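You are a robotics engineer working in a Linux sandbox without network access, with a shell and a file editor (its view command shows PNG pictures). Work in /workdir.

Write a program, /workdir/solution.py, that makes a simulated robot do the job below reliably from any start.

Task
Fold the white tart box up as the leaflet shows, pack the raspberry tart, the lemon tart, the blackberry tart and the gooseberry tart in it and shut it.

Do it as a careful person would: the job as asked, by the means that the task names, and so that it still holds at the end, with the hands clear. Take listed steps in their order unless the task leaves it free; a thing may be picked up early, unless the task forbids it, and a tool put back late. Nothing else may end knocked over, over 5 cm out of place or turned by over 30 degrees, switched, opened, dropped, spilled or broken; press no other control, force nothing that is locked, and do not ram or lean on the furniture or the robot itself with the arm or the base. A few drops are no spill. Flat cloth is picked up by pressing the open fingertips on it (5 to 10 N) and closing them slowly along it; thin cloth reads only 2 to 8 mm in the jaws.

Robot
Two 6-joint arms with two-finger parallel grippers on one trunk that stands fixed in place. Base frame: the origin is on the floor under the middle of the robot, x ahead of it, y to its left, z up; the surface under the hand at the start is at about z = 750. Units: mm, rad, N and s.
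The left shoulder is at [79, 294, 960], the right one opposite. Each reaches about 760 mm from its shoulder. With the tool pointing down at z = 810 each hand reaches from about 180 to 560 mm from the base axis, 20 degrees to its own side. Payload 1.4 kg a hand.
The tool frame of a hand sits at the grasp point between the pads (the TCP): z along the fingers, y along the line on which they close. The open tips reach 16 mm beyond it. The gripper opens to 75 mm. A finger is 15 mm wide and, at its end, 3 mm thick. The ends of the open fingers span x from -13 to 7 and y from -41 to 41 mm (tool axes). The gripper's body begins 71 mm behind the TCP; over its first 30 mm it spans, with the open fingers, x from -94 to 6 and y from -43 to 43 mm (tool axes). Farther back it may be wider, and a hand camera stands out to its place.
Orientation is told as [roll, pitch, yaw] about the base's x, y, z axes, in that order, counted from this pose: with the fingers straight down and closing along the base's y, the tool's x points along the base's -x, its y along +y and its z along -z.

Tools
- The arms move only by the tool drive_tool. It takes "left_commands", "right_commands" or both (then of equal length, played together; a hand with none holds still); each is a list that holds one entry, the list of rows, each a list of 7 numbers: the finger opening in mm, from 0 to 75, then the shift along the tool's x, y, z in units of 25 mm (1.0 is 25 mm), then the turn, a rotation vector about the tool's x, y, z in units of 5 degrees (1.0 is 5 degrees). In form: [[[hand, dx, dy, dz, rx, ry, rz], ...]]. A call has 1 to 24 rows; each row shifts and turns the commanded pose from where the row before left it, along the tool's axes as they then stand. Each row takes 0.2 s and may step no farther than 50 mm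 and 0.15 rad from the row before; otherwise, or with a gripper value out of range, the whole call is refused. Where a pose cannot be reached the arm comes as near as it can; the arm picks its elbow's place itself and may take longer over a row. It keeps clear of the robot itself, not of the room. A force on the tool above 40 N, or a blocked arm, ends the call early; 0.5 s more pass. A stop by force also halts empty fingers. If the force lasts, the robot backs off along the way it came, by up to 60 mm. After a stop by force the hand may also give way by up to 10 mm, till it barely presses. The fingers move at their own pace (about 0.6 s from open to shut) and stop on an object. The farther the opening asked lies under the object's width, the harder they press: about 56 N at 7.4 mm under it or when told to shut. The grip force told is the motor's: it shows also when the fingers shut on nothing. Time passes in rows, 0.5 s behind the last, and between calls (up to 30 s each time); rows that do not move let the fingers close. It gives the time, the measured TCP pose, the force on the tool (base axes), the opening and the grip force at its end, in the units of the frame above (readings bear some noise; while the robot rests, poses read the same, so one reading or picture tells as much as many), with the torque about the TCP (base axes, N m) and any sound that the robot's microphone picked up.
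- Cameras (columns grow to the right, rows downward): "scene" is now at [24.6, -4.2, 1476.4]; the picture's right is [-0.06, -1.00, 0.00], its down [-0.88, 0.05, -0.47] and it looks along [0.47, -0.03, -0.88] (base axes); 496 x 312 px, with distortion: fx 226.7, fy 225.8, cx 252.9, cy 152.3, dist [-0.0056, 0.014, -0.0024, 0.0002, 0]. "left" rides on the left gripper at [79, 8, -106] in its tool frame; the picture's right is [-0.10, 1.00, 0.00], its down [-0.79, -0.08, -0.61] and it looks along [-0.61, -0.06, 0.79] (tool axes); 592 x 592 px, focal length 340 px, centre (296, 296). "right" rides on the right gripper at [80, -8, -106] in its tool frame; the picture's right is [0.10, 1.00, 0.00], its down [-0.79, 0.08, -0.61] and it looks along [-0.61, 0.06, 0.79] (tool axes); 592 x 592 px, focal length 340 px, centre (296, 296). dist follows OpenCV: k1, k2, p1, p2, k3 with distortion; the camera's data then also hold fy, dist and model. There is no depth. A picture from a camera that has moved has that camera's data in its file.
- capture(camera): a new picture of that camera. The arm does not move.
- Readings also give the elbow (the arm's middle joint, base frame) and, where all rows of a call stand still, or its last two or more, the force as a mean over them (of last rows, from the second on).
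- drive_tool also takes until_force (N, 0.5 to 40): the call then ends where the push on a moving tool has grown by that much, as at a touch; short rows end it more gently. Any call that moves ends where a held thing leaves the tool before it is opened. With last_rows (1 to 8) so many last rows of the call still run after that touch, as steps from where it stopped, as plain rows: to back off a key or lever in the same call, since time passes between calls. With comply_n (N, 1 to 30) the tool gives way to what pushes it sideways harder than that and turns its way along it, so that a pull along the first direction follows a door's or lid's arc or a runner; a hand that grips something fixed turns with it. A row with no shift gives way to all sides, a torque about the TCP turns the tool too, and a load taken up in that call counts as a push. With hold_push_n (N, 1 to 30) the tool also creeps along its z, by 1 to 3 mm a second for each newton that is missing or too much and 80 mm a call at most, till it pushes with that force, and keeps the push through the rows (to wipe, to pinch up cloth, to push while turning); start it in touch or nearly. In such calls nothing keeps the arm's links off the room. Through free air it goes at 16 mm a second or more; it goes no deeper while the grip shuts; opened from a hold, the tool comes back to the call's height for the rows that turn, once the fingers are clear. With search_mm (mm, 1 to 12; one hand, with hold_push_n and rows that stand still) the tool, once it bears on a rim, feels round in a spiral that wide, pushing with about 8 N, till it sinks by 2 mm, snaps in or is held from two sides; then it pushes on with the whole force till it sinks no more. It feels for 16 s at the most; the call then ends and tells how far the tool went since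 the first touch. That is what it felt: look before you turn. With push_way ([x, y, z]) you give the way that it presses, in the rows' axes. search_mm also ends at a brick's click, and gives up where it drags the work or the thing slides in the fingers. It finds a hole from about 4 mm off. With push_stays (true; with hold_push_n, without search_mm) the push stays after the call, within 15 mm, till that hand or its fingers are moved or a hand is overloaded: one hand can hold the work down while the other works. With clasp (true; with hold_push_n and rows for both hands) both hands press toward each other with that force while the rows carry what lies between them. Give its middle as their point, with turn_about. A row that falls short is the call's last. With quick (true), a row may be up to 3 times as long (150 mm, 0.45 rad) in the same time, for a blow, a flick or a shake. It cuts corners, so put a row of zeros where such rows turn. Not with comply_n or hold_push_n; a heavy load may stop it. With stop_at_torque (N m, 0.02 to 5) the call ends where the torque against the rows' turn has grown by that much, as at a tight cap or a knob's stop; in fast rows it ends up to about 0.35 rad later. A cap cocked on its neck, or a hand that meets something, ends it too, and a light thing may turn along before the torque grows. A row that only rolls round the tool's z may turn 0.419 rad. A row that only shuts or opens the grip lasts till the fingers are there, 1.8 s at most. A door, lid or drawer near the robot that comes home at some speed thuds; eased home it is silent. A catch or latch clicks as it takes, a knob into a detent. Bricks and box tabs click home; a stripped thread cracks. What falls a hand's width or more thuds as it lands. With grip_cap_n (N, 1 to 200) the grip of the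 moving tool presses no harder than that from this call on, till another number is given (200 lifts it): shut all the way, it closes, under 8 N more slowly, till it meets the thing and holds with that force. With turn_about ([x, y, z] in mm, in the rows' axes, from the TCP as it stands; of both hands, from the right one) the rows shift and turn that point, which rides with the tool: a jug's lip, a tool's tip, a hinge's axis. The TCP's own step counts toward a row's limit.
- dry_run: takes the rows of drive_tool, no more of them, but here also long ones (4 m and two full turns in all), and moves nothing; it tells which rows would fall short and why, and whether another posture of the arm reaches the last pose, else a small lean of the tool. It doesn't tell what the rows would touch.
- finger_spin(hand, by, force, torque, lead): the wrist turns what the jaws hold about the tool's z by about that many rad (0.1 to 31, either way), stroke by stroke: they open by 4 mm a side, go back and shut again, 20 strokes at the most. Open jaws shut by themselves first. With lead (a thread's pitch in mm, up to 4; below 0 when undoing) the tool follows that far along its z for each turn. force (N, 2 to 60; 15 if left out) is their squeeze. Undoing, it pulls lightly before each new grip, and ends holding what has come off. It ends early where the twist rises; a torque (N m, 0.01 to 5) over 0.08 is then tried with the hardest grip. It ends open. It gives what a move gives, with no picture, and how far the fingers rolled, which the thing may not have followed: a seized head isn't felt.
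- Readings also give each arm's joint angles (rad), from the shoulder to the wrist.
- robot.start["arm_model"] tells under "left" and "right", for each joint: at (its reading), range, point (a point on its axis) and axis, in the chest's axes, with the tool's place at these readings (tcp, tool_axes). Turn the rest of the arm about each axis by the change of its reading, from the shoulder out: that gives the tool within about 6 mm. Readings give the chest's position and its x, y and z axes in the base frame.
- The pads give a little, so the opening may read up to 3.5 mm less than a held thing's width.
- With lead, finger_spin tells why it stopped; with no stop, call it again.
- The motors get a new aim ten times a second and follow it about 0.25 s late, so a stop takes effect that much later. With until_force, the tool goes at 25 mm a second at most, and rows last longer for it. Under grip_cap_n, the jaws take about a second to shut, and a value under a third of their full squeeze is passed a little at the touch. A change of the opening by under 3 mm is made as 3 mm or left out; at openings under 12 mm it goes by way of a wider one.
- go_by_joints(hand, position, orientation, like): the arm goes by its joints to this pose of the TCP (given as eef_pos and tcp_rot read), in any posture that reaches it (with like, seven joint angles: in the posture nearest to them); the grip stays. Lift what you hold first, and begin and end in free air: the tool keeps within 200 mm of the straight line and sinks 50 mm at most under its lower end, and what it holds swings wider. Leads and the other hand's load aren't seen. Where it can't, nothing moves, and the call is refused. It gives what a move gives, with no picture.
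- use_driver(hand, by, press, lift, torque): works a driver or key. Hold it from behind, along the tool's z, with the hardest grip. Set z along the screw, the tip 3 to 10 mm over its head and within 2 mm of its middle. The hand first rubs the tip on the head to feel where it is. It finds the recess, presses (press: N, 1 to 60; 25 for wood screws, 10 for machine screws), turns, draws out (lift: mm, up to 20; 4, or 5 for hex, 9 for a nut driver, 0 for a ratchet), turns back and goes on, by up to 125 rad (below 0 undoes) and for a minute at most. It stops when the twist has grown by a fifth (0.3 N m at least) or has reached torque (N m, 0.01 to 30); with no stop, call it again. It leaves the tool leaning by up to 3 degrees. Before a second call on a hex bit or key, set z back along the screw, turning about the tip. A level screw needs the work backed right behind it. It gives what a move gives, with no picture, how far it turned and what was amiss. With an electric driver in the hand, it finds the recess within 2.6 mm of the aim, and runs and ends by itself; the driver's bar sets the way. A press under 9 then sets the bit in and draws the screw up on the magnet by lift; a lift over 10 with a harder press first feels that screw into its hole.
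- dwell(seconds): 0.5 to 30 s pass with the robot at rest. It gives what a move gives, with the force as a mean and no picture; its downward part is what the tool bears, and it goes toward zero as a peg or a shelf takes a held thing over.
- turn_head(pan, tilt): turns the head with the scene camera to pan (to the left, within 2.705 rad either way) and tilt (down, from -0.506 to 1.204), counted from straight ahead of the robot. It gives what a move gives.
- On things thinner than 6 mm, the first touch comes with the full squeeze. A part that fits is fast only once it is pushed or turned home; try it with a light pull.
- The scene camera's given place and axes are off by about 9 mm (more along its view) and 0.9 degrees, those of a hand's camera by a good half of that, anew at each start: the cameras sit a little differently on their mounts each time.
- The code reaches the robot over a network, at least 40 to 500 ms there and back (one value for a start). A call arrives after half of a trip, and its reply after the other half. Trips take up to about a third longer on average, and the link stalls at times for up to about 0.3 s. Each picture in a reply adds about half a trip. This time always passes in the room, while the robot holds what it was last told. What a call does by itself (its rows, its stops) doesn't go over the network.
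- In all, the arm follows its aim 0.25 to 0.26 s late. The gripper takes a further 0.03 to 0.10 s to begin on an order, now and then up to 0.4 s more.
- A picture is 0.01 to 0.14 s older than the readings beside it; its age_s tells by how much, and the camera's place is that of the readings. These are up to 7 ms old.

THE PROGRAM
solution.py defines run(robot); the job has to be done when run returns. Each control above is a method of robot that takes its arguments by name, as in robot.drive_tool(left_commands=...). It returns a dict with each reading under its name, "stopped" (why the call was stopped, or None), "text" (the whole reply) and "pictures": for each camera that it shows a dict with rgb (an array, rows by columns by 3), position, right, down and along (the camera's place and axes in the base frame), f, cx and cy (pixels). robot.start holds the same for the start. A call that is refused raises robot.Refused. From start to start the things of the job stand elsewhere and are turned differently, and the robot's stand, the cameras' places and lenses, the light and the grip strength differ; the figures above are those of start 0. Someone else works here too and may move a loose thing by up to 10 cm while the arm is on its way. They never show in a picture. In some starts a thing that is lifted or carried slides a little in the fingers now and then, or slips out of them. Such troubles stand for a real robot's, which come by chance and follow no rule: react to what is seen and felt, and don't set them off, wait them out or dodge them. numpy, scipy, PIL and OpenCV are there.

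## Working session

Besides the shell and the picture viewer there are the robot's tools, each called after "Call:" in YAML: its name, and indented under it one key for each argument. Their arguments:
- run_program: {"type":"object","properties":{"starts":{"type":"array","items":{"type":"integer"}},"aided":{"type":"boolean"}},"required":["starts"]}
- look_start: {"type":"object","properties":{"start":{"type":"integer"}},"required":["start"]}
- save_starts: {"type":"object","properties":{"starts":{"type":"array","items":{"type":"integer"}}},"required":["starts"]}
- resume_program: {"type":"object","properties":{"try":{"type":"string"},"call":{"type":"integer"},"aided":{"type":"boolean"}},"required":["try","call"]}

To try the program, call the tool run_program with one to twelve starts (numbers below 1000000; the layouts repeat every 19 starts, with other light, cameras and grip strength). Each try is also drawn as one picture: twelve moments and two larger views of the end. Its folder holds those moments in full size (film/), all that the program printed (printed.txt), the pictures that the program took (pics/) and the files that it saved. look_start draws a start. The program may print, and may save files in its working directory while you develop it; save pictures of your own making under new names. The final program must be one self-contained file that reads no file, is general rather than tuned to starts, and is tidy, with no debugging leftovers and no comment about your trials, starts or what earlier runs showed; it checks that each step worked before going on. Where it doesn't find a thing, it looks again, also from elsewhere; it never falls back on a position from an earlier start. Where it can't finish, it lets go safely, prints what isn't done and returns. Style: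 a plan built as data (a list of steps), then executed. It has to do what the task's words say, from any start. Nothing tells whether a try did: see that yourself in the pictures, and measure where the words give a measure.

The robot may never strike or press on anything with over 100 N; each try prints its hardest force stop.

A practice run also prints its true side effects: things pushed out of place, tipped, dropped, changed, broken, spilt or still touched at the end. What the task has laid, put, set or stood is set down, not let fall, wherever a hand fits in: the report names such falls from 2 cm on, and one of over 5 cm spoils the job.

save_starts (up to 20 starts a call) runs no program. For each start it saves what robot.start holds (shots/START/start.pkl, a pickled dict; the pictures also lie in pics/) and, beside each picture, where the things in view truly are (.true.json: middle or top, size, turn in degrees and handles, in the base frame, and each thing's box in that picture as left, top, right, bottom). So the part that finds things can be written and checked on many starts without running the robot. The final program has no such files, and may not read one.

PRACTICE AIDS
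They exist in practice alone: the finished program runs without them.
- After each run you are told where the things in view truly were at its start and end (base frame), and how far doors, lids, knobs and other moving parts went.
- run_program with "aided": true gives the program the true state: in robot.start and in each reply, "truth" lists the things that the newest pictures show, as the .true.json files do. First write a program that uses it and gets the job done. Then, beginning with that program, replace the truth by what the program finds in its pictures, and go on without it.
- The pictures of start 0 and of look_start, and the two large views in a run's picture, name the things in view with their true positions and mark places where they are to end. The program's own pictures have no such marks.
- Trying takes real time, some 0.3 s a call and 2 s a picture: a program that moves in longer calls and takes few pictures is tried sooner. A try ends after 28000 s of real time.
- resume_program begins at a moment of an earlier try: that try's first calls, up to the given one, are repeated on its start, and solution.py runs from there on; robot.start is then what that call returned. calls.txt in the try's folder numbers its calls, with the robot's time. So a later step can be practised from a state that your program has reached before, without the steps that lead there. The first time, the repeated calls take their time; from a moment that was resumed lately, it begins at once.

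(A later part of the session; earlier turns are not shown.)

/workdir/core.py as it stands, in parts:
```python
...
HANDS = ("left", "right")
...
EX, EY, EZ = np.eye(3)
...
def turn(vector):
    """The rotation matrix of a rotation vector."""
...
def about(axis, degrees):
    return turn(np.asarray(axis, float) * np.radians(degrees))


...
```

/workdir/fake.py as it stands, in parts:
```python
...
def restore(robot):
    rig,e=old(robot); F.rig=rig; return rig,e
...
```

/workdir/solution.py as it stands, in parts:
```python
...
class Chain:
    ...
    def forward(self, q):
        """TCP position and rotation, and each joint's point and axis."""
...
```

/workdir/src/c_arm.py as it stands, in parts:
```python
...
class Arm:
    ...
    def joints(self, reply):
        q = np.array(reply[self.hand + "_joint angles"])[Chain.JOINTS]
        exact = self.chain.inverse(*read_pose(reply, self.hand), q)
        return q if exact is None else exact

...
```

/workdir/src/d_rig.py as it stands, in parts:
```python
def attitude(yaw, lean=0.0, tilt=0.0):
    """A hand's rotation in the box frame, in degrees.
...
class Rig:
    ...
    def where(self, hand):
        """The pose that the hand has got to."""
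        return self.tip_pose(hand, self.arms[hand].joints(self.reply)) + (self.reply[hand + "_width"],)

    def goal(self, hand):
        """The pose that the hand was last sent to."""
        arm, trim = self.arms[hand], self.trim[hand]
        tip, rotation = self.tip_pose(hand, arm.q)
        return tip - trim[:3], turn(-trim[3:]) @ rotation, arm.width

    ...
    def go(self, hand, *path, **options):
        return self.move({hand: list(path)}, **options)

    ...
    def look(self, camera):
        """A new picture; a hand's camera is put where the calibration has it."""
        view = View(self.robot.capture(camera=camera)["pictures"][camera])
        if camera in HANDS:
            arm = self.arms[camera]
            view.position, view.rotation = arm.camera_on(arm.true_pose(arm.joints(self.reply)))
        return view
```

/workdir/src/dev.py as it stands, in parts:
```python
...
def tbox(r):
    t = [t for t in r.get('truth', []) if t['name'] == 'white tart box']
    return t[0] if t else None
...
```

```bash
cd /workdir && cat src/b_vision.py src/dev.py exp.py mkx.py fake.py lg last.py
```

```text
# The box frame has its origin on the table under the middle of the base, X across the box and away
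# from the robot, Y toward the double front wall, Z up.
HALF_OUTLINE = [
    (0, 193.6), (30.5, 193.6), (32.5, 196.4), (62, 196.4), (64, 193.6), (81.3, 193.6), (84, 147.3), (84, 140.7),
    (89.5, 140.7), (89.5, 147.2), (124, 147.2), (134, 127), (134, 88), (135.6, 88), (135.6, -88), (134, -88),
    (134, -124), (124, -144.6), (89.5, -144.6), (82.5, -144.6), (82.5, -147), (90, -148.7), (97, -153),
    (110, -168), (123, -192), (123, -291), (83, -308), (81.5, -314), (76, -314), (66, -355), (0, -355)]
OUTLINE = np.array(HALF_OUTLINE + [(-x, y) for x, y in HALF_OUTLINE[::-1]], float)
SLOTS = [np.array([(x, 82.5), (x + 36, 82.5), (x + 36, 86.7), (x, 86.7)]) for x in (-65, 29)]


def edge_samples(polygon, step=4.0):
    """Points along a polygon that runs clockwise round the card, and their normals away from the card."""
    points, normals = [], []
    for a, b in zip(polygon, np.roll(polygon, -1, 0)):
        length = np.linalg.norm(b - a)
        if length >= 8:
            along = (b - a) / length
            for s in np.linspace(2, length - 2, max(2, int(length / step))):
                points.append(np.r_[a + along * s, CARD])
                normals.append([-along[1], along[0], 0])
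    return np.array(points), np.array(normals)


BLANK_EDGES = [np.concatenate(parts) for parts in zip(*map(edge_samples, [OUTLINE] + SLOTS))]


class View:
    """A picture and the pose of its camera."""

    def __init__(self, picture):
        self.rgb = np.ascontiguousarray(picture["rgb"])
        self.focal = np.array([picture["f"], picture.get("fy", picture["f"])])
        self.centre = np.array([picture["cx"], picture["cy"]])
        self.dist = np.array(picture.get("dist", np.zeros(5)), float)
        self.position = np.array(picture["position"], float)
        self.rotation = orthonormal(np.array([picture["right"], picture["down"], picture["along"]]).T)
        self.size = np.array(self.rgb.shape[1::-1])

    def project(self, points, pose=None):
        position, rotation = pose or (self.position, self.rotation)
        local = (points - position) @ rotation
        depth = np.maximum(local[..., 2], 1e-3)
        x, y = local[..., 0] / depth, local[..., 1] / depth
        if self.dist.any():
            k1, k2, p1, p2, k3 = self.dist
            r2 = np.minimum(x * x + y * y, 3.0)
            k = 1 + r2 * (k1 + r2 * (k2 + r2 * k3))
            x, y = x * k + 2 * p1 * x * y + p2 * (r2 + 2 * x * x), y * k + p1 * (r2 + 2 * y * y) + 2 * p2 * x * y
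        return np.stack([x, y], -1) * self.focal + self.centre

    def rays(self, pixels):
        xy = (np.asarray(pixels, float) - self.centre) / self.focal
        if self.dist.any():
            xy = cv2.undistortPoints(xy.reshape(-1, 1, 2), np.eye(3), self.dist).reshape(xy.shape)
        return np.concatenate([xy, np.ones(xy.shape[:-1] + (1,))], -1) @ self.rotation.T

    def on_level(self, pixels, z):
        rays = self.rays(pixels)
        return self.position + rays * ((z - self.position[2]) / rays[..., 2])[..., None]

    def inside(self, pixels, border=4):
        return ((pixels > border) & (pixels < self.size - 1 - border)).all(-1)

    def whiteness(self, blur=0.8):
        """High on the card, low on the wood."""
        return np.log(cv2.GaussianBlur(self.rgb[..., 2].astype(np.float32), (0, 0), blur) + 20)

    def dark(self):
        """Where the black parts of the robot are."""
        value = self.rgb.max(2)
        mask = (value < 0.5 * np.percentile(value, 75)).astype(np.uint8)
        return cv2.dilate(cv2.morphologyEx(mask, cv2.MORPH_OPEN, np.ones((7, 7))), np.ones((9, 9))) > 0


class Frame:
    """Where the box lies on the table."""

    def __init__(self, x, y, yaw):
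        self.values = np.array([x, y, yaw], float)
        self.origin, self.rotation = np.array([x, y, TABLE]), turn([0, 0, yaw])

    def world(self, points):
        return np.asarray(points, float) @ self.rotation.T + self.origin

    def local(self, points):
        return (np.asarray(points, float) - self.origin) @ self.rotation


def image_edges(view, pose, points, normals, hidden):
    """The pixels of edge points, their outward normals in the picture, and which of them can be seen."""
    pixels = view.project(points, pose)
    along = view.project(points + 0.5 * np.cross(normals, EZ), pose) - pixels
    across = np.c_[-along[:, 1], along[:, 0]] / (np.linalg.norm(along, axis=1)[:, None] + 1e-9)
    across *= np.sign((across * (view.project(points + 0.5 * normals, pose) - pixels)).sum(1))[:, None]
    seen = view.inside(pixels)
    seen[seen] = ~hidden[pixels[seen, 1].astype(int), pixels[seen, 0].astype(int)]
    return pixels, across, seen


def nearest_steps(white, pixels, across, reach):
    """The strongest step from card to wood within reach of each pixel, and a weight for it."""
    offsets = np.arange(-reach - 1, reach + 1.01, 0.25)
    line = pixels[:, None] + across[:, None] * offsets[None, :, None]
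    profile = map_coordinates(white, [line[..., 1], line[..., 0]], order=1, mode="nearest")
    steps = profile[:, :-8] - profile[:, 8:]
    best, height = steps.argmax(1), steps.max(1)
    weight = np.clip(height / 0.12, 0, 1) * (height > 0.035) * (best > 0) * (best < steps.shape[1] - 1)
    return pixels + across * offsets[4:-4][best][:, None], weight


def fit_camera(view, points, normals, span):
    """The pose of a hand's camera from known card edges, its covariance, and the share of edges that fit."""
    white, hidden = view.whiteness(), view.dark()
    pixels, across, seen = image_edges(view, None, points, normals, hidden)
    if seen.sum() < 40:
        return None
    smooth = cv2.GaussianBlur(white, (0, 0), 3)
    slope = np.stack([cv2.Sobel(smooth, cv2.CV_32F, 1, 0), cv2.Sobel(smooth, cv2.CV_32F, 0, 1)], -1) / 8
    steps = np.arange(-span, span + 1e-6, 0.012)
    grid = np.stack(np.meshgrid(steps, steps, steps[::2][np.abs(steps[::2]) < 0.06]), -1).reshape(-1, 3)
    local = (points[seen] - view.position) @ view.rotation @ Rotation.from_rotvec(grid).as_matrix()
    trial = np.clip(local[..., :2] / local[..., 2:] * view.focal + view.centre, 0, view.size - 1).astype(int)
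    score = np.clip(-(slope[trial[..., 1], trial[..., 0]] * across[seen]).sum(-1), -0.012, 0.012).sum(1)
    prior = np.diag([1 / 0.05 ** 2] * 3 + [1 / 8.0 ** 2] * 3)
    best = None
    for _ in range(3):
        first = grid[score.argmax()]
        score[np.linalg.norm(grid - first, axis=1) < 0.035] = -np.inf
        position, rotation = view.position.copy(), view.rotation @ turn(first)
        for reach in (14, 10, 8, 6, 4, 3, 2.5, 2.5):
            pixels, across_now, seen_now = image_edges(view, (position, rotation), points, normals, hidden)
            normal = across_now[seen_now]
            found, weight = nearest_steps(white, pixels[seen_now], normal, reach)
            for _ in range(3):
                local = (points[seen_now] - position) @ rotation
                miss = ((local[:, :2] / local[:, 2:] * view.focal + view.centre - found) * normal).sum(1)
                pull = np.c_[normal, -(normal * local[:, :2]).sum(1) / local[:, 2]] * view.focal[0] / local[:, 2:]
                jac = np.c_[np.cross(pull, local), -pull @ rotation.T]
                trust = weight / (1 + (4 * miss / reach) ** 2)
                information = jac.T @ (jac * trust[:, None]) + prior
                away = np.r_[rotvec(view.rotation.T @ rotation), position - view.position]
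                step = -np.linalg.solve(information, jac.T @ (trust * miss) + prior @ away)
                position, rotation = position + step[3:], rotation @ turn(step[:3])
        share = ((np.abs(miss) < 1.1) & (weight > 0)).sum() / max(seen_now.sum(), 40)
        if best is None or share > best[3]:
            best = position, rotation, 4 * np.linalg.inv(information), share
        if share > 0.85:
            break
    return best


def find_finger_tips(pictures):
    """The pixels of the two open finger tips, from pictures with changing backgrounds."""
    value = np.median([cv2.GaussianBlur(p.max(2).astype(np.float32), (0, 0), 0.6) for p in pictures], 0)
    tips = []
    for left in (140, 330):
        window = cv2.resize(value[210:330, left:left + 120], None, fx=4, fy=4, interpolation=cv2.INTER_LINEAR)
        level = (np.percentile(window, 4) + np.percentile(window, 70)) / 2
        _, labels = cv2.connectedComponents((window < level).astype(np.uint8))
        lowest = labels[-1][labels[-1] > 0]
        if not len(lowest):
            return None
        rows, columns = np.nonzero(labels == np.bincount(lowest).argmax())
        if rows.min() < 8:
            return None
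        tips.append([left + (columns[rows <= rows.min() + 10].mean() - 1.5) / 4, 210 + (rows.min() - 2) / 4])
    return np.array(tips)
import pickle
np.set_printoptions(linewidth=200, suppress=True, precision=1)
SHORT = {'right side': 'NS', 'left side': 'FS', 'right front ear': 'NFe', 'left front ear': 'FFe', 'right back ear': 'NBe', 'left back ear': 'FBe',
         'front wall': 'FW', 'wall top': 'WT', 'inner wall': 'IW', 'back wall': 'BW', 'lid': 'LID', 'right lid wing': 'NW', 'left lid wing': 'FWg', 'lid flap': 'FL'}
def say(*a):
    with open('log.txt', 'a') as f: print(*a, file=f)
def tbox(r):
    t = [t for t in r.get('truth', []) if t['name'] == 'white tart box']
    return t[0] if t else None
def angles(r):
    return {SHORT[t['name'][15:]]: t['now'] for t in r.get('truth', []) if 'now' in t and t['name'][15:] in SHORT}
class Spy:
    def __init__(s, robot): s.r = robot; s.n = 0; s.start = robot.start; s.Refused = robot.Refused; s.last = robot.start
    def __getattr__(s, k):
        f = getattr(s.r, k)
        def g(*a, **kw):
            s.n += 1; s.last = f(*a, **kw); return s.last
        return g
def dev_after(self, hands):
    r = self.reply; b = tbox(r); o = f"#{self.robot.n}"
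    for h in hands:
        g, w = self.goal(h), self.where(h)
        o += f" {h[0]} g{g[0].round(0).astype(int).tolist()} e{(w[0]-g[0]).round(1).tolist()} w{w[2]:.0f} F{self.force(h).round(0).astype(int).tolist()}".replace(', ', ',')
    if b: o += f" B{int(b['centre'][0])},{int(b['centre'][1])},{int(b['centre'][2])},{int((b['yaw']) % 360 - 180)}" + (f" tilt{b['tilt']}" if b['tilt'] else '')
    o += ' ' + ' '.join(f"{k}{v:.0f}" for k, v in sorted(angles(r).items()) if abs(v) >= 1)
    snd = [l for l in r['text'].split('\n') if not l.startswith(('t:', 'left_', 'right_', 'chest', 'head pan', 'left joints allow', 'right joints allow', 'stopped'))]
    say(o, r['stopped'] or '', *snd)
Rig.after = dev_after
def dev_calibrate(rig, n=6):
    b = tbox(rig.robot.start); rig.box = guess = Frame(b['centre'][0], b['centre'][1], np.radians(b['yaw'] - 180))
    park = {h: (rig.box.local([230, 400 * s, 930]), rig.box.rotation.T @ attitude(0)) for h, s in (('left', 1), ('right', -1))}
    rig.park = park
    rig.move({h: [park[h]] for h in HANDS}); rig.look('scene')
    rng = np.random.default_rng(1)
    for h in HANDS[::-1]:
        arm = rig.arms[h]; pics = []
        while len(pics) < n:
            T = np.array([rng.uniform(-60, 60), rng.uniform(-150, 60) if h == 'right' else rng.uniform(0, 120), 0])
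            W = rig.box.world(T) - arm.chain.points[0]; az = np.degrees(np.arctan2(W[1], W[0]) - rig.box.values[2])
            R = attitude(az, rng.uniform(0, 25)) @ DOWN @ attitude(np.linspace(-80, 80, n)[len(pics)], rng.uniform(-10, 15), rng.uniform(-20, 20))
            tip = T - R @ np.array([-0.3, 0, 0.95]) * rng.uniform(190, 300) - R @ np.array([79, 0, -122])
            if tip[2] < 40 or tip[0] > 90: continue
            try: rig.rows_for(h, rig.fill(rig.goal(h), [(tip, R)], 35, 7))
            except Trouble: continue
            rig.go(h, (tip, R)); v = rig.look(h); pics.append(v.rgb)
            f = fit_camera(v, rig.box.world(BLANK_EDGES[0]), BLANK_EDGES[1] @ rig.box.rotation.T, 0.12)
            if f and f[3] > 0.7: arm.add_sighting(arm.joints(rig.reply), f, rig.box)
        arm.tips = v, find_finger_tips(pics), rig.reply[h + '_width']
        rig.go(h, park[h])
    rig.box = calibrate(list(rig.arms.values()), rig.box, guess)
    checkpoint(rig, 'cal')
def dump_state(rig):
    return dict(box=rig.box.values.tolist(), arms={h: dict(errors=a.errors.tolist(), q=a.q.tolist(), width=a.width, trim=rig.trim[h].tolist(), mount=[m.tolist() for m in a.mount]) for h, a in rig.arms.items()})
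def load_state(rig, st):
    rig.box = Frame(*st['box'])
    for h, a in rig.arms.items():
        s = st['arms'][h]; a.errors = np.array(s['errors']); a.q = np.array(s['q']); a.width = s['width']; rig.trim[h] = np.array(s['trim'])
        a.mount = tuple(np.array(m) for m in s['mount']); a.command = a.chain.forward(a.q)[:2]
import base64, io
RESUME = None
class _P(pickle.Pickler):
    def persistent_id(s, o): return 'spy' if isinstance(o, Spy) else None
    def reducer_override(s, o):
        if isinstance(o, type) and o.__name__ in globals() and globals()[o.__name__] is o and o.__module__ == __name__:
            return eval, (f"__import__('builtins').DEVG['{o.__name__}']",)
        return NotImplemented
import builtins; builtins.DEVG = globals()
def checkpoint(rig, name, extra=None):
    reply = rig.reply; rig.reply = {k: v for k, v in reply.items() if k != 'pictures'}
    for a in rig.arms.values():
        if a.tips is not None: a.tips[0].rgb = None
    f = io.BytesIO(); _P(f).dump((rig, rig.robot.n, extra)); rig.reply = reply
    open(f'ck_{name}_{rig.robot.n}.pkl', 'wb').write(f.getvalue()); say('== checkpoint', name, rig.robot.n)
def restore(robot):
    spy = Spy(robot)
    class U(pickle.Unpickler):
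        def persistent_load(s, pid): return spy
    rig, spy.n, extra = U(io.BytesIO(base64.b64decode(RESUME))).load()
    return rig, extra
def finger(point, R, w, side):
    return np.array(point, float) - R[:, 1] * side * w / 2, R, w
def run(robot):
    rig, _ = restore(robot)
    L=attitude(-60,45)
    rig.go('left',([55,55,40],L,0)); rig.go('left',([55,55,14],L)); rig.settle('left'); rig.go('left',([55,55,-5],L),speed=4)
    h='right'; R=about(EY,-10)@attitude(90); y=-30
    rig.go(h,finger([-140,y,25],R,75,1)); rig.go(h,finger([-140,y,8],R,75,1),rest=2); rig.settle(h)
    rig.go(h,finger([-140,y,-1],R,75,1),speed=3)
    rig.go(h,finger([-120,y,-1],R,75,1),speed=3); rig.look(h)
    for z in (1,3,5,8):
        rig.go(h,finger([-120,y,z],R,75,1),speed=1)
    rig.look(h)
    for a in (15,20,30,45,60):
        rig.go(h,finger(np.array([-86.5,y,1.5])+about(EY,a)@[-49,0,0]+[15*np.cos(np.radians(a)),0,-5*np.sin(np.radians(a))],R,75,1),speed=3)
    rig.look(h)
    rig.go(h,finger(np.array([-86.5,y,1.5])+about(EY,a)@[-65,0,-1],R,75,1),speed=5)
    rig.go(h,([-111,y,100],R))
    rig.look(h)
"""mkx.py [run-glob checkpoint]: builds solution.py from src + dev + exp.py"""
import sys,glob,base64
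s='\n\n'.join(open(f).read() for f in sorted(glob.glob('src/[a-z]_*.py'))+['src/dev.py','exp.py'])
if len(sys.argv)>2:
    f=sorted(glob.glob(f'runs/{sys.argv[1]}*/ck_{sys.argv[2]}_*.pkl'))[-1]; print(f)
    s+=f"\nRESUME={base64.b64encode(open(f,'rb').read())!r}\n"
open('solution.py','w').write(s); compile(s,'s','exec')
"""kinematic stand-in: checks reach and arm-arm clearance of a resumed experiment"""
import runpy,sys,os,numpy as np,pickle,traceback
G=runpy.run_path('solution.py'); g=G['run'].__globals__
os.makedirs('/tmp/fk',exist_ok=True); os.chdir('/tmp/fk'); open('log.txt','w')
class Fake:
    class Refused(Exception): pass
    start={}
    def rep(s):
        r={'text':'','stopped':None,'t':0}
        for h,a in s.rig.arms.items():
            p,R=a.chain.forward(a.q)[:2]
            r[h+'_eef_pos']=p; r[h+'_tcp_rot']=g['Rotation'].from_matrix(R@g['DOWN']).as_euler('xyz'); r[h+'_joint angles']=np.insert(a.q,2,0)
            r[h+'_width']=a.width; r[h+'_contact_force']=[0,0,0]; r[h+'_gripper_force']=0
        return r
    def __getattr__(s,k): return lambda **kw: s.rep()
F=Fake(); old=g['restore']
def restore(robot):
    rig,e=old(robot); F.rig=rig; return rig,e
g['restore']=restore; g['checkpoint']=lambda *a,**k:None
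Rig=g['Rig']; rows_for=Rig.rows_for; pend={}
def rf(self,hand,poses):
    o=rows_for(self,hand,poses); pend[hand]=o; return o
Rig.rows_for=rf
def after(self,hands):
    self.reply=F.rep(); n=len(pend[hands[0]][0]); worst=1e9; low=1e9
    for i in range(n):
        B=[a.balls(pend[h][1][i],pend[h][0][i][0]) if h in hands else a.balls(a.q,a.width) for h,a in self.arms.items()]
        worst=min(worst,g['gap_between'](*B)); low=min(low,min((b[4:,2]-b[4:,3]).min()-750 for b in B))
    if worst<30 or low<2: print('call',self.robot.n,hands,'gap',round(worst),'low',round(low))
Rig.after=after; Rig.look=lambda s,c: s.robot.capture(camera=c)
try: G['run'](F); print('fake ok')
except Exception as e: print('FAKE FAIL',repr(e),[f'{f.name}:{f.line[:80]}' for f in traceback.extract_tb(e.__traceback__)[1:-2]][-3:])
#!/bin/bash
d=$(ls -d /workdir/runs/${2}* | tail -1); echo $d; tail -n ${1:-60} $d/log.txt | cut -c1-${W:-200}; tail -5 $d/printed.txt 2>/dev/null | cut -c1-300
import sys,glob,os
from mont import mont
d=sorted(glob.glob('runs/*'))[-1] if len(sys.argv)<4 else sorted(glob.glob('runs/'+sys.argv[3]))[-1]
fs=sorted(glob.glob(d+'/pics/*.png'))[-int(sys.argv[1]):]
mont(fs,'v/a.png',min(4,len(fs)),float(sys.argv[2]))
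```

```bash
cd /workdir && ls runs/012_start0 runs/012_start0/pics | head -60; ./lg 30; python3 -c "
import json
d=json.load(open('shots/0/pics/000_scene.true.json')) if __import__('os').path.exists('shots/0/pics/000_scene.true.json') else None
print(json.dumps(d,indent=0)[:5000] if d else None)"; ls shots/0 shots/0/*
```

```text
runs/012_start0:
calls.txt
film
film.png
log.txt
pics
printed.txt
solution.py

runs/012_start0/pics:
050_right.json
050_right.png
055_right.json
055_right.png
062_right.json
062_right.png
066_right.json
066_right.png
/workdir/runs/012_start0
#29 l g[55,55,40] e[2.5,-1.4,2.3] w0 F[-6,2,0] B444,-156,751,-14  
#30 l g[55,55,14] e[-3.7,1.6,0.4] w0 F[-1,0,3] B444,-156,751,-14  
#31 l g[55,55,14] e[3.3,-0.7,0.4] w0 F[-9,2,2] B444,-156,751,-14  
#32 l g[55,55,14] e[-3.4,2.1,-7.0] w0 F[8,-3,-2] B444,-156,752,-14  
#33 l g[55,55,14] e[5.3,-3.0,4.5] w0 F[-6,2,0] B444,-156,752,-14  
#34 l g[55,55,-5] e[4.2,-3.7,9.6] w0 F[-9,4,6] B445,-158,751,-14  
#35 r g[-103,-30,32] e[-4.3,-1.0,1.2] w75 F[-2,-4,1] B446,-158,752,-14  
#36 r g[-103,-30,15] e[-0.6,0.8,1.2] w75 F[-1,0,2] B446,-158,751,-14  
#37 r g[-103,-30,15] e[-0.4,-0.2,0.2] w75 F[-2,0,2] B446,-158,751,-14  
#38 r g[-103,-30,6] e[-1.1,-0.8,2.1] w75 F[0,3,14] B446,-158,751,-14  
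#39 r g[-83,-30,6] e[-18.7,-2.9,-1.0] w75 F[-9,0,10] B446,-158,751,-14  
#41 r g[-83,-30,8] e[-18.7,-2.8,-2.8] w75 F[-8,0,7] B446,-158,751,-14  
#42 r g[-83,-30,10] e[-7.3,-1.3,-1.9] w75 F[-3,-2,2] B451,-160,751,-15  
#43 r g[-83,-30,12] e[-5.6,-2.0,-3.5] w75 F[1,2,-2] B453,-160,752,-15  
#44 r g[-83,-30,15] e[-3.2,-1.7,-3.2] w75 F[0,1,-4] B454,-161,752,-14  
#46 r g[-82,-30,19] e[-0.9,0.2,-3.3] w75 F[0,0,-2] B454,-161,751,-14  
#47 r g[-82,-30,23] e[-1.5,0.5,-3.4] w75 F[-1,2,-3] B454,-161,751,-14  
#48 r g[-79,-30,30] e[-0.8,1.0,-3.1] w75 F[0,1,-3] B454,-161,751,-14  
#49 r g[-74,-30,39] e[-2.0,-0.0,-3.5] w75 F[-1,1,-3] B454,-161,751,-14  
#50 r g[-67,-30,46] e[-0.5,0.5,-3.2] w75 F[-1,0,-3] B454,-161,751,-14  
#52 r g[-83,-30,64] e[1.5,2.8,-2.6] w75 F[3,3,-2] B454,-161,751,-14  
#53 r g[-111,-30,100] e[1.8,3.1,-3.7] w75 F[3,3,0] B454,-161,751,-14  
{
"time_s": 0.0,
"things": [
{
"name": "white tart box",
"centre": [
444.0,
-156.0,
751.0
],
"size": [
173.0,
183.0,
3.0
],
"yaw": 166.0,
"tilt": 0,
"foot_top_z": [
750.0,
753.0
],
"box": [
259,
121,
313,
169
]
},
{
"name": "raspberry tart",
"centre": [
341.0,
183.0,
763.0
],
"size": [
53.0,
53.0,
19.0
],
"yaw": -32.0,
"tilt": 0,
"foot_top_z": [
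754.0,
773.0
],
"box": [
184,
164,
200,
179
]
},
{
"name": "white tart box inside",
"top": [
444.0,
-158.0,
753.0
],
"size": [
146.0,
146.0
],
"yaw": 166.0
},
{
"name": "lemon tart",
"centre": [
415.0,
138.0,
763.0
],
"size": [
53.0,
53.0,
19.0
],
"yaw": -32.0,
"tilt": 0,
"foot_top_z": [
754.0,
773.0
],
"box": [
199,
145,
214,
159
]
},
{
"name": "blackberry tart",
"centre": [
386.0,
256.0,
763.0
],
"size": [
53.0,
53.0,
19.0
],
"yaw": -32.0,
"tilt": 0,
"foot_top_z": [
754.0,
773.0
],
"box": [
164,
154,
180,
168
]
},
{
"name": "gooseberry tart",
"centre": [
460.0,
211.0,
763.0
],
"size": [
53.0,
53.0,
19.0
],
"yaw": -32.0,
"tilt": 0,
"foot_top_z": [
754.0,
773.0
],
"box": [
179,
136,
194,
149
]
},
{
"name": "white tart box right side",
"centre": [
336.0,
-129.0,
751.0
],
"moves": "turns",
"axis": [
0.24,
0.97,
0.0
],
"pivot": [
360.0,
-135.0,
751.0
],
"now": 0.0,
"shut_open": [
90.0,
0.0
],
"box": [
257,
160,
310,
182
]
},
{
"name": "small baking sheet",
"centre": [
401.0,
197.0,
755.0
],
"size": [
170.0,
170.0,
10.0
],
"yaw": -32.0,
"tilt": 0,
"foot_top_z": [
750.0,
760.0
],
"box": [
158,
132,
222,
188
]
},
{
"name": "white tart box right front ear",
"centre": [
365.0,
-16.0,
751.0
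],
"handles": [
[
375.0,
6.0,
751.0
]
],
"moves": "turns",
"axis": [
0.97,
-0.24,
0.0
],
"pivot": [
357.0,
-44.0,
751.0
],
"now": -0.0,
"shut_open": [
90.0,
0.0
],
"box": [
241,
158,
260,
172
]
},
{
"name": "white tart box right back ear",
"centre": [
309.0,
-242.0,
751.0
],
"handles": [
[
308.0,
-263.0,
751.0
]
],
"moves": "turns",
"axis": [
-0.97,
0.24,
0.0
],
"pivot": [
314.0,
-215.0,
751.0
],
"now": 0.0,
"shut_open": [
90.0,
0.0
],
"box": [
308,
170,
326,
183
]
},
{
"name": "white tart box front wall",
"centre": [
472.0,
-44.0,
751.0
],
"moves": "turns",
"axis": [
0.97,
-0.24,
0.0
],
"pivot": [
467.0,
-68.0,
751.0
],
"now": -0.0,
"shut_open": [
90.0,
0.0
],
"box": [
245,
118,
267,
161
]
},
{
"name": "white tart box wall top",
"centre": [
479.0,
-17.0,
751.0
],
"moves": "turns",
"axis": [
0.97,
-0.24,
0.0
],
"pivot": [
478.0,
-20.0,
751.0
],
"now": -0.0,
"shut_open": [
90.0,
0.0
],
"box": [
244,
119,
255,
157
]
},
{
"name": "white tart box inner wall",
"centre": [
486.0,
10.0,
751.0
],
"handles": [
[
490.0,
26.0,
751.0
]
],
"moves": "turns",
"axis": [
0.97,
-0.24,
0.0
],
"pivot": [
480.0,
-13.0,
751.0
],
"now": 0.0,
"shut_open": [
90.0,
0.0
],
"box": [
231,
118,
253,
156
]
},
{
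"name": "white tart box back wall",
"centre": [
416.0,
-269.0,
751.0
],
"moves": "turns",
"axis": [
-0.97,
0.24,
0.0
],
"pivot": [
422.0,
-245.0,
751.0
],
"now": -0.0,
"shut_open": [
90.0,
0.0
],
"box": [
311,
128,
327,
171
]
},
{
"name": "white tart box left side",
"centre": [
552.0,
-183.0,
751.0
],
"moves": "turns",
"axis": [
-0.24,
-0.97,
0.0
],
"pivot": [
528.0,
-177.0,
751.0
],
"now": 0.0,
"shut_open": [
90.0,
0.0
],
"box": [
308,
118,
313,
128
]
},
{
"name": "white tart box left front ear",
"centre": [
580.0,
-69.0,
751.0
],
"handles": [
[
576.0,
-45.0,
751.0
]
],
"moves": "turns",
"axis": [
0.97,
-0.24,
0.0
],
"pivot": [
574.0,
-98.0,
751.0
],
"now": -0.0,
"shut_open": [
90.0,
0.0
],
"box": [
253,
111,
268,
121
]
}
]
}
shots/0/start.pkl

shots/0:
pics
start.pkl

shots/0/pics:
000_left.json
000_left.png
000_left.true.json
000_right.json
000_right.png
000_right.true.json
000_scene.json
000_scene.png
000_scene.true.json
```

View /workdir/start0/pics/000_scene.png

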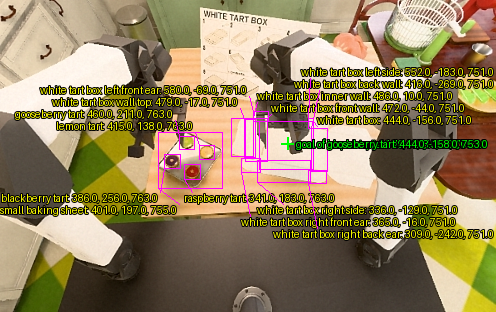

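```bash
cd /workdir && python3 - <<'E'
import re
s=open('src/dev.py').read()
s=s.replace("""    for h in hands:
        g, w = self.goal(h), self.where(h)""","""    for h in HANDS:
        g, w = self.goal(h), self.where(h)
        if h not in hands and w[0][2] > 60: continue""")
open('src/dev.py','w').write(s)
E
cat > exp.py <<'E'
def finger(point,R,w,side):
    return np.array(point, float) - R[:, 1] * side * w / 2, R, w
def run(robot):
    rig, _ = restore(robot)
    L=attitude(-60,45)
    rig.go('left',([55,55,40],L,0)); rig.go('left',([55,55,14],L)); rig.go('left',([55,55,-15],L),speed=4); rig.go('left',([45,55,-15],L),speed=4)
    h='right'; R=about(EY,-10)@attitude(90); y=-30
    rig.go(h,finger([-143,y,25],R,75,1)); rig.go(h,finger([-143,y,8],R,75,1),rest=2)
    rig.go(h,finger([-143,y,0],R,75,1),speed=3)
    rig.go(h,finger([-110,y,0],R,75,1),speed=3); rig.look(h)
    for z in (2,4,6,9,12):
        rig.go(h,finger([-110,y,z],R,75,1),speed=1); rig.look(h)
    for a in (20,30,45,60):
        rig.go(h,finger(np.array([-86.5,y,4.5])+about(EY,a)@[-49,0,0]+[20*np.cos(np.radians(a)),0,-5*np.sin(np.radians(a))],R,75,1),speed=3); rig.look(h)
    rig.go(h,finger(np.array([-86.5,y,1.5])+about(EY,a)@[-75,0,-10],R,75,1),speed=5)
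    rig.go(h,([-121,y,100],R))
    rig.look(h)
E
python3 mkx.py 007 cal && python3 fake.py
```

```text
runs/007_start0/ck_cal_28.pkl
call 36 ['right'] gap 18 low 8
call 38 ['right'] gap 18 low 8
call 40 ['right'] gap 18 low 8
call 42 ['right'] gap 18 low 8
call 44 ['right'] gap 18 low 8
call 46 ['right'] gap 19 low 8
call 48 ['right'] gap 21 low 8
call 50 ['right'] gap 25 low 8
call 52 ['right'] gap 26 low 8
call 54 ['right'] gap 22 low 8
call 56 ['right'] gap 27 low 8
fake ok
```

Call:
resume_program:
  try: "007_start0"
  call: 28
  aided: true

```text
start 0: the program ran to its end; ended at 69 s after 30 calls; force stops 0; side effects: tart box is still touched; picture: runs/013_start0/film.png
truly, at the start (base frame, mm): white tart box middle [444.0, -156.0, 751.0], turned 166.0 degrees; raspberry tart middle [341.0, 183.0, 763.0], turned -32.0 degrees; white tart box inside top [444.0, -158.0, 753.0], turned 166.0 degrees; lemon tart middle [415.0, 138.0, 763.0], turned -32.0 degrees; blackberry tart middle [386.0, 256.0, 763.0], turned -32.0 degrees; gooseberry tart middle [460.0, 211.0, 763.0], turned -32.0 degrees; white tart box right side middle [336.0, -129.0, 751.0], turned to 0.0 degrees (shut 90.0, open 0.0); small baking sheet middle [401.0, 197.0, 755.0], turned -32.0 degrees; white tart box right front ear middle [365.0, -16.0, 751.0], turned to -0.0 degrees (shut 90.0, open 0.0); white tart box right back ear middle [309.0, -242.0, 751.0], turned to 0.0 degrees (shut 90.0, open 0.0); white tart box front wall middle [472.0, -44.0, 751.0], turned to -0.0 degrees (shut 90.0, open 0.0); white tart box wall top middle [479.0, -17.0, 751.0], turned to -0.0 degrees (shut 90.0, open 0.0); white tart box inner wall middle [486.0, 10.0, 751.0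], turned to 0.0 degrees (shut 90.0, open 0.0); white tart box back wall middle [416.0, -269.0, 751.0], turned to -0.0 degrees (shut 90.0, open 0.0); white tart box left side middle [552.0, -183.0, 751.0], turned to 0.0 degrees (shut 90.0, open 0.0); white tart box left front ear middle [580.0, -69.0, 751.0], turned to -0.0 degrees (shut 90.0, open 0.0)
truly, at the end (base frame, mm): white tart box middle [453.0, -160.0, 751.0], turned 167.0 degrees; raspberry tart middle [341.0, 183.0, 763.0], turned -32.0 degrees; white tart box inside top [453.0, -162.0, 753.0], turned 167.0 degrees; lemon tart middle [415.0, 138.0, 763.0], turned -32.0 degrees; blackberry tart middle [386.0, 256.0, 763.0], turned -32.0 degrees; white tart box front wall middle [480.0, -47.0, 752.0], turned to 0.0 degrees (shut 90.0, open 0.0); white tart box left side middle [562.0, -186.0, 752.0], turned to 0.1 degrees (shut 90.0, open 0.0); white tart box left front ear middle [588.0, -71.0, 752.0], turned to 0.0 degrees (shut 90.0, open 0.0); white tart box wall top middle [486.0, -20.0, 752.0], turned to 0.0 degrees (shut 90.0, open 0.0); white tart box right side middle [345.0, -135.0, 752.0], turned to 1.0 degrees (shut 90.0, open 0.0); white tart box inner wall middle [492.0, 7.0, 752.0], turned to 0.0 degrees (shut 90.0, open 0.0); white tart box right back ear middle [319.0, -248.0, 752.0], turned to 0.0 degrees (shut 90.0, open 0.0); white tart box right front ear middle [372.0, -21.0, 752.0], turned to -0.0 degrees (shut 90.0, open 0.0); white tart box back wall middle [427.0, -274.0, 752.0], turned to 0.0 degrees (shut 90.0, open 0.0); white tart box left back ear middle [535.0, -298.0, 752.0], turned to 0.0 degrees (shut 90.0, open 0.0); white tart box right lid wing middle [302.0,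 -362.0, 752.0], turned to 0.0 degrees (shut 90.0, open 0.0)
truly, parts that move: white tart box right side turns from 90 (shut) to 0 (open) degrees: 0 at the start, 0 to 3.3 on the way, 1 at the end; white tart box right front ear turns from 90 (shut) to 0 (open) degrees: -0 at the start, -0 to -0 on the way, -0 at the end; white tart box right back ear turns from 90 (shut) to 0 (open) degrees: 0 at the start, 0 to 0 on the way, 0 at the end; white tart box front wall turns from 90 (shut) to 0 (open) degrees: -0 at the start, -0 to -0 on the way, 0 at the end; white tart box wall top turns from 90 (shut) to 0 (open) degrees: -0 at the start, -0 to -0 on the way, 0 at the end; white tart box inner wall turns from 90 (shut) to 0 (open) degrees: 0 at the start, 0 to 0 on the way, 0 at the end; white tart box back wall turns from 90 (shut) to 0 (open) degrees: -0 at the start, -0 to -0 on the way, 0 at the end; white tart box left side turns from 90 (shut) to 0 (open) degrees: 0 at the start, 0 to 0.1 on the way, 0.1 at the end
```

```bash
cd /workdir && ./lg 30
```

```text
/workdir/runs/013_start0
#29 l g[55,55,40] e[2.5,-1.4,2.3] w0 F[-6,2,0] B444,-156,751,-14  
#30 l g[55,55,14] e[-3.7,1.6,0.4] w0 F[-1,0,3] B444,-156,751,-14  
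#31 l g[55,55,-15] e[13.6,-8.8,18.0] w0 F[-6,2,8] B446,-158,751,-14  
#32 l g[45,55,-15] e[17.0,-11.4,18.7] w0 F[5,-1,6] B446,-158,751,-14  
#33 l g[45,55,-15] e[17.0,-11.6,18.8] w0 F[3,-1,6] r g[-106,-30,32] e[-4.9,-1.4,0.9] w75 F[-2,-3,0] B446,-158,751,-14  
#34 l g[45,55,-15] e[17.0,-11.6,18.8] w0 F[4,-2,6] r g[-106,-30,15] e[-0.9,-0.3,2.0] w75 F[0,0,2] B446,-158,751,-14  
#35 l g[45,55,-15] e[16.9,-11.6,18.7] w0 F[3,-1,5] r g[-106,-30,7] e[-1.5,-1.1,1.5] w75 F[-1,-1,6] B446,-158,751,-14  
#36 l g[45,55,-15] e[16.6,-11.5,18.6] w0 F[4,-1,7] r g[-73,-30,7] e[-20.3,-5.1,-1.7] w75 F[-9,-2,6] B446,-158,751,-14  
#38 l g[45,55,-15] e[16.7,-11.6,18.7] w0 F[2,-1,7] r g[-73,-30,9] e[-15.8,-6.9,-2.1] w75 F[-4,-3,1] B451,-160,751,-13  
#40 l g[45,55,-15] e[16.6,-11.5,18.7] w0 F[2,-1,6] r g[-73,-30,11] e[-14.5,-6.1,-2.9] w75 F[-5,-5,0] B452,-160,752,-13 NS1 
#42 l g[45,55,-15] e[16.6,-11.5,18.7] w0 F[3,-1,6] r g[-73,-30,13] e[-13.6,-6.6,-4.5] w75 F[-3,1,-4] B452,-160,752,-13 NS1 
#44 l g[45,55,-15] e[16.6,-11.5,18.7] w0 F[2,-1,6] r g[-73,-30,16] e[-13.6,-5.9,-5.7] w75 F[-3,-1,-5] B453,-160,752,-13 NS3 
#46 l g[45,55,-15] e[16.5,-11.5,18.7] w0 F[2,-1,6] r g[-73,-30,19] e[-4.5,-1.0,-3.2] w75 F[1,0,-3] B453,-160,751,-13 NS1 
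#48 l g[45,55,-15] e[16.5,-11.4,18.7] w0 F[2,0,7] r g[-77,-30,26] e[-0.9,1.4,-2.3] w75 F[2,0,-3] B453,-160,751,-13 NS1 
#50 l g[45,55,-15] e[16.5,-11.4,18.7] w0 F[2,0,5] r g[-75,-30,33] e[-1.4,1.1,-2.1] w75 F[0,2,-3] B453,-160,751,-13 NS1 
#52 l g[45,55,-15] e[16.3,-11.5,18.5] w0 F[1,0,6] r g[-70,-30,42] e[-1.2,1.0,-2.8] w75 F[0,2,-3] B453,-160,751,-13 NS1 
#54 l g[45,55,-15] e[16.3,-11.5,18.5] w0 F[2,0,7] r g[-64,-30,49] e[-1.9,1.0,-2.7] w75 F[0,1,-4] B453,-160,751,-13 NS1 
#56 l g[45,55,-15] e[16.2,-11.5,18.5] w0 F[1,0,7] r g[-96,-30,68] e[-0.2,1.6,-2.5] w75 F[4,3,-2] B453,-160,751,-13 NS1 
#57 l g[45,55,-15] e[16.2,-11.5,18.4] w0 F[0,0,7] r g[-121,-30,100] e[0.6,3.3,-3.3] w75 F[2,2,-2] B453,-160,751,-13 NS1 
```

```bash
cd /workdir && python3 - <<'E'
s=open('src/dev.py').read()
s=s.replace("""    r = self.reply; b = tbox(r); o =""","""    r = self.reply; b = tbox(r)
    with open('rec.pkl', 'ab') as f: pickle.dump(dict(n=self.robot.n, hands=hands, r={k: v for k, v in r.items() if k != 'pictures'}, q={h: a.q for h, a in self.arms.items()}, m={h: a.joints(r) for h, a in self.arms.items()}), f)
    o =""")
open('src/dev.py','w').write(s)
E
cat > exp.py <<'E'
def run(robot):
    rig, _ = restore(robot)
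    rng=np.random.default_rng(0)
    for h,P,R in (('right',[-180,-30,0],attitude(90)),('right',[-180,-30,0],attitude(0,30)),('left',[-170,150,0],attitude(-50,35)),('left',[-170,150,0],attitude(-20,0))):
        P=np.array(P,float)
        rig.go(h,(P+[0,0,60],R,0)); rig.go(h,(P+[0,0,8],R,0),speed=10)
        for d in (4,8,14,20):
            rig.go(h,(P+R[:,2]*d,R),speed=4,rest=1)
        for k in range(6):
            rig.go(h,(P+R[:,2]*14+np.r_[rng.uniform(-15,15,2),0],turn(rng.uniform(-.06,.06,3))@R),speed=6,rest=1)
        rig.go(h,(P+[0,0,60],R,0))
        for k in range(6):
            rig.go(h,(P+[0,0,60]+rng.uniform(-15,15,3),turn(rng.uniform(-.1,.1,3))@R),speed=6,rest=1)
        rig.go(h,rig.park[h])
E
python3 mkx.py 007 cal && python3 fake.py
```

```text
runs/007_start0/ck_cal_28.pkl
fake ok
```

Call:
resume_program:
  try: "007_start0"
  call: 28
  aided: false

```text
start 0: the program ran to its end; ended at 163 s after 80 calls; force stops 15, the hardest at 60 N; side effects: none; picture: runs/014_start0/film.png
truly, at the start (base frame, mm): white tart box middle [444.0, -156.0, 751.0], turned 166.0 degrees; raspberry tart middle [341.0, 183.0, 763.0], turned -32.0 degrees; white tart box inside top [444.0, -158.0, 753.0], turned 166.0 degrees; lemon tart middle [415.0, 138.0, 763.0], turned -32.0 degrees; blackberry tart middle [386.0, 256.0, 763.0], turned -32.0 degrees; gooseberry tart middle [460.0, 211.0, 763.0], turned -32.0 degrees; white tart box right side middle [336.0, -129.0, 751.0], turned to 0.0 degrees (shut 90.0, open 0.0); small baking sheet middle [401.0, 197.0, 755.0], turned -32.0 degrees; white tart box right front ear middle [365.0, -16.0, 751.0], turned to -0.0 degrees (shut 90.0, open 0.0); white tart box right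 back ear middle [309.0, -242.0, 751.0], turned to 0.0 degrees (shut 90.0, open 0.0); white tart box front wall middle [472.0, -44.0, 751.0], turned to -0.0 degrees (shut 90.0, open 0.0); white tart box wall top middle [479.0, -17.0, 751.0], turned to -0.0 degrees (shut 90.0, open 0.0); white tart box inner wall middle [486.0, 10.0, 751.0], turned to 0.0 degrees (shut 90.0, open 0.0); white tart box back wall middle [416.0, -269.0, 751.0], turned to -0.0 degrees (shut 90.0, open 0.0); white tart box left side middle [552.0, -183.0, 751.0], turned to 0.0 degrees (shut 90.0, open 0.0); white tart box left front ear middle [580.0, -69.0, 751.0], turned to -0.0 degrees (shut 90.0, open 0.0)
truly, at the end (base frame, mm): white tart box middle [444.0, -156.0, 751.0], turned 166.0 degrees; raspberry tart middle [341.0, 183.0, 763.0], turned -32.0 degrees; white tart box inside top [444.0, -158.0, 753.0], turned 166.0 degrees; lemon tart middle [415.0, 138.0, 763.0], turned -32.0 degrees; blackberry tart middle [386.0, 256.0, 763.0], turned -32.0 degrees; gooseberry tart middle [460.0, 211.0, 763.0], turned -32.0 degrees; white tart box lid flap middle [363.0, -480.0, 751.0], turned to 0.0 degrees (shut 90.0, open 0.0); white tart box right lid wing middle [290.0, -356.0, 751.0], turned to 0.0 degrees (shut 90.0, open 0.0); white tart box lid middle [389.0, -377.0, 751.0], turned to 0.0 degrees (shut 90.0, open 0.0); white tart box left lid wing middle [487.0, -405.0, 751.0], turned to 0.0 degrees (shut 90.0, open 0.0); small baking sheet middle [401.0, 197.0, 755.0], turned -32.0 degrees; white tart box right back ear middle [309.0, -242.0, 751.0], turned to 0.0 degrees (shut 90.0, open 0.0); white tart box back wall middle [416.0, -269.0, 751.0], turned to -0.0 degrees (shut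 90.0, open 0.0); white tart box left back ear middle [524.0, -296.0, 751.0], turned to 0.0 degrees (shut 90.0, open 0.0); white tart box right side middle [336.0, -129.0, 751.0], turned to 0.0 degrees (shut 90.0, open 0.0)
truly, parts that move: white tart box right side turns from 90 (shut) to 0 (open) degrees: 0 at the start, 0 to 0 on the way, 0 at the end; white tart box right front ear turns from 90 (shut) to 0 (open) degrees: -0 at the start, -0 to -0 on the way, -0 at the end; white tart box right back ear turns from 90 (shut) to 0 (open) degrees: 0 at the start, 0 to 0 on the way, 0 at the end; white tart box front wall turns from 90 (shut) to 0 (open) degrees: -0 at the start, -0 to -0 on the way, -0 at the end; white tart box wall top turns from 90 (shut) to 0 (open) degrees: -0 at the start, -0 to -0 on the way, -0 at the end; white tart box inner wall turns from 90 (shut) to 0 (open) degrees: 0 at the start, 0 to 0 on the way, 0 at the end; white tart box back wall turns from 90 (shut) to 0 (open) degrees: -0 at the start, -0 to -0 on the way, -0 at the end; white tart box left side turns from 90 (shut) to 0 (open) degrees: 0 at the start, 0 to 0 on the way, 0 at the end
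```

```bash
cd /workdir && ./lg 22; cat > kfit.py <<'E'
import pickle,sys,glob,runpy,numpy as np
G=runpy.run_path('solution.py'); np.set_printoptions(precision=3,suppress=True,linewidth=200)
def recs(p):
    f=open(sorted(glob.glob(f'runs/{p}*/rec.pkl'))[-1],'rb'); o=[]
    while True:
        try:o.append(pickle.load(f))
        except EOFError: return o
st=pickle.load(open('shots/0/start.pkl','rb'))
if __name__=='__main__':
  R=recs('')
  for h in ('left','right'):
    ch=G['Chain'](st,h); D=[];T=[]
    for x in R:
        if h not in x['hands'] or x['r']['stopped']: continue
        q=x['m'][h]; p,r,pts,ax=ch.forward(q); F=np.array(x['r'][h+'_contact_force']); M=np.array(x['r'][h+'_ft_torque'])
        T.append(np.cross(ax,p-pts)@F/1000+ax@M); D.append(q-x['q'][h])
    D=np.array(D);T=np.array(T)
    for j in range(6):
        k=np.polyfit(D[:,j],T[:,j],1); print(h,j,'k',k,'res',np.std(T[:,j]-np.polyval(k,D[:,j])).round(3),'range',D[:,j].min().round(3),D[:,j].max().round(3))
    print(np.c_[D,T][11:22])
E
python3 kfit.py
```

```text
/workdir/runs/014_start0
#87 l g[-169,138,74] e[-6.8,1.6,-3.0] w0 F[-1,0,0]   stops so far: 15, the hardest at 60 N
#88 l g[-342,488,180] e[-0.0,0.0,0.6] w0 F[-1,-3,-2]   stops so far: 15, the hardest at 60 N
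#89 l g[-170,150,60] e[-3.3,0.1,-0.3] w0 F[-4,3,0]   stops so far: 15, the hardest at 60 N
#90 l g[-170,150,8] e[-6.7,1.7,-0.4] w0 F[-1,1,1]   stops so far: 15, the hardest at 60 N
#91 l g[-170,150,-4] e[-5.7,1.8,3.5] w0 F[3,-2,11]   stops so far: 15, the hardest at 60 N
#92 l g[-170,150,-8] e[-5.7,2.2,6.9] w0 F[-4,1,14]   stops so far: 15, the hardest at 60 N
#93 l g[-170,150,-14] e[-6.9,2.3,11.7] w0 F[0,-1,25]   stops so far: 15, the hardest at 60 N
#94 l g[-170,150,-20] e[-10.0,4.5,13.8] w0 F[-1,-1,29]   stops so far: 15, the hardest at 60 N
#95 l g[-156,153,-14] e[-19.7,0.3,11.9] w0 F[-1,-3,25]   stops so far: 15, the hardest at 60 N
#96 l g[-179,152,-14] e[-0.6,-0.3,11.4] w0 F[5,-1,24]   stops so far: 15, the hardest at 60 N
#97 l g[-170,157,-14] e[-8.1,-2.9,11.0] w0 F[5,-4,27]   stops so far: 15, the hardest at 60 N
#98 l g[-163,138,-14] e[-14.4,11.8,12.5] w0 F[1,3,24]   stops so far: 15, the hardest at 60 N
#99 l g[-158,158,-14] e[-18.4,-4.0,11.7] w0 F[0,-2,25]   stops so far: 15, the hardest at 60 N
#100 l g[-183,161,-14] e[3.8,-6.6,10.9] w0 F[6,-3,28]   stops so far: 15, the hardest at 60 N
#101 l g[-170,150,60] e[-2.0,-1.0,-6.0] w0 F[1,0,-2]   stops so far: 15, the hardest at 60 N
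#102 l g[-165,145,66] e[-3.4,1.6,-3.0] w0 F[-3,2,-1]   stops so far: 15, the hardest at 60 N
#103 l g[-182,152,51] e[-4.4,2.2,-1.8] w0 F[4,-2,-1]   stops so far: 15, the hardest at 60 N
#104 l g[-180,164,69] e[-3.3,1.7,-3.7] w0 F[3,-2,-2]   stops so far: 15, the hardest at 60 N
#105 l g[-165,162,47] e[-4.4,1.8,0.2] w0 F[0,0,2]   stops so far: 15, the hardest at 60 N
#106 l g[-155,158,60] e[-2.2,1.9,-0.2] w0 F[-6,3,1]   stops so far: 15, the hardest at 60 N
#107 l g[-164,159,69] e[-4.2,4.8,-3.2] w0 F[2,0,-2]   stops so far: 15, the hardest at 60 N
#108 l g[-342,488,180] e[5.3,0.8,1.0] w0 F[-2,-2,-2]   stops so far: 15, the hardest at 60 N
left 0 k [22.685 -0.042] res 0.419 range -0.009 0.02
left 1 k [311.449  -0.786] res 2.441 range -0.028 0.011
left 2 k [165.166  -1.222] res 1.984 range -0.015 0.018
left 3 k [6.905 0.151] res 0.727 range -0.024 0.097
left 4 k [ 8.227 -0.067] res 0.175 range -0.063 0.014
left 5 k [6.023 0.047] res 0.059 range -0.029 0.03
[[  0.008  -0.001  -0.001   0.001   0.01    0.006   0.206   0.277   1.047   0.551  -0.326   0.153]
 [  0.004  -0.01    0.018  -0.009  -0.004  -0.011  -0.112   0.655   1.84    1.33    0.13   -0.094]
 [  0.005  -0.001   0.009   0.013  -0.002  -0.007  -0.058  -0.18    0.255   0.356   0.011   0.006]
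 [  0.004  -0.009   0.004   0.023  -0.002  -0.007   0.176  -4.743  -3.373  -0.459  -0.083   0.009]
 [  0.002  -0.012  -0.004   0.04   -0.003  -0.006   0.339  -4.482  -1.101   1.43   -0.213  -0.003]
 [  0.003  -0.022  -0.007   0.058  -0.004  -0.007   0.444  -8.964  -4.434   0.839  -0.338   0.045]
 [  0.002  -0.025  -0.009   0.078  -0.005  -0.006   0.386 -10.295  -4.662   1.346  -0.365   0.015]
 [  0.004  -0.016  -0.01    0.097  -0.044  -0.004   1.003  -9.097  -4.45    0.953  -0.722   0.141]
 [ -0.003  -0.024  -0.008   0.035  -0.007   0.009  -0.813  -9.497  -5.663   0.075   0.085   0.095]
 [  0.002  -0.017  -0.014   0.059  -0.027   0.018   0.115 -10.255  -6.518  -0.225  -0.465   0.243]
 [  0.001  -0.024   0.006   0.084   0.009  -0.029  -0.84   -8.419  -3.574   1.479   0.184  -0.233]]
right 0 k [-0.073  0.019] res 0.258 range -1.003 0.005
right 1 k [-1.183 -0.861] res 1.952 range -0.671 0.424
right 2 k [-2.076 -0.65 ] res 1.473 range -0.713 0.018
right 3 k [-0.606  0.44 ] res 0.705 range -0.036 1.016
right 4 k [0.264 0.04 ] res 0.154 range -0.495 0.057
right 5 k [0.04  0.057] res 0.059 range -1.069 0.017
[[ 0.001  0.008  0.011 -0.006 -0.009  0.015 -0.45   0.456  1.549  1.025  0.209  0.066]
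 [-0.003 -0.001  0.008 -0.019  0.016  0.    -0.153  0.26   1.321  0.835 -0.004  0.118]
 [-0.881 -0.338 -0.112  0.522 -0.438 -1.001  0.047 -0.337 -1.32  -0.856 -0.03   0.003]
 [-0.879 -0.542 -0.197  0.802 -0.434 -0.988  0.046 -0.231 -1.012 -0.665 -0.066 -0.032]
 [-0.871 -0.596 -0.207  0.871 -0.432 -0.98  -0.163 -0.468 -1.555 -0.865  0.194 -0.117]
 [-0.868 -0.608 -0.205  0.882 -0.431 -0.973  0.261 -0.287 -0.589 -0.093 -0.214  0.013]
 [-0.858 -0.638 -0.199  0.912 -0.427 -0.957  0.099 -0.414 -1.249 -0.637 -0.077  0.015]
 [-0.846 -0.667 -0.198  0.946 -0.424 -0.945  0.257 -0.252 -1.194 -0.774 -0.232  0.065]
 [-0.955 -0.671 -0.163  0.877 -0.495 -1.034  0.224 -0.33  -1.145 -0.647 -0.199  0.068]
 [-0.924 -0.486 -0.307  0.977 -0.441 -0.968  0.013  0.446  1.502  1.062 -0.029  0.072]
 [-0.923 -0.543 -0.256  0.959 -0.469 -0.971 -0.11  -0.228 -0.515 -0.276  0.138 -0.055]]
```

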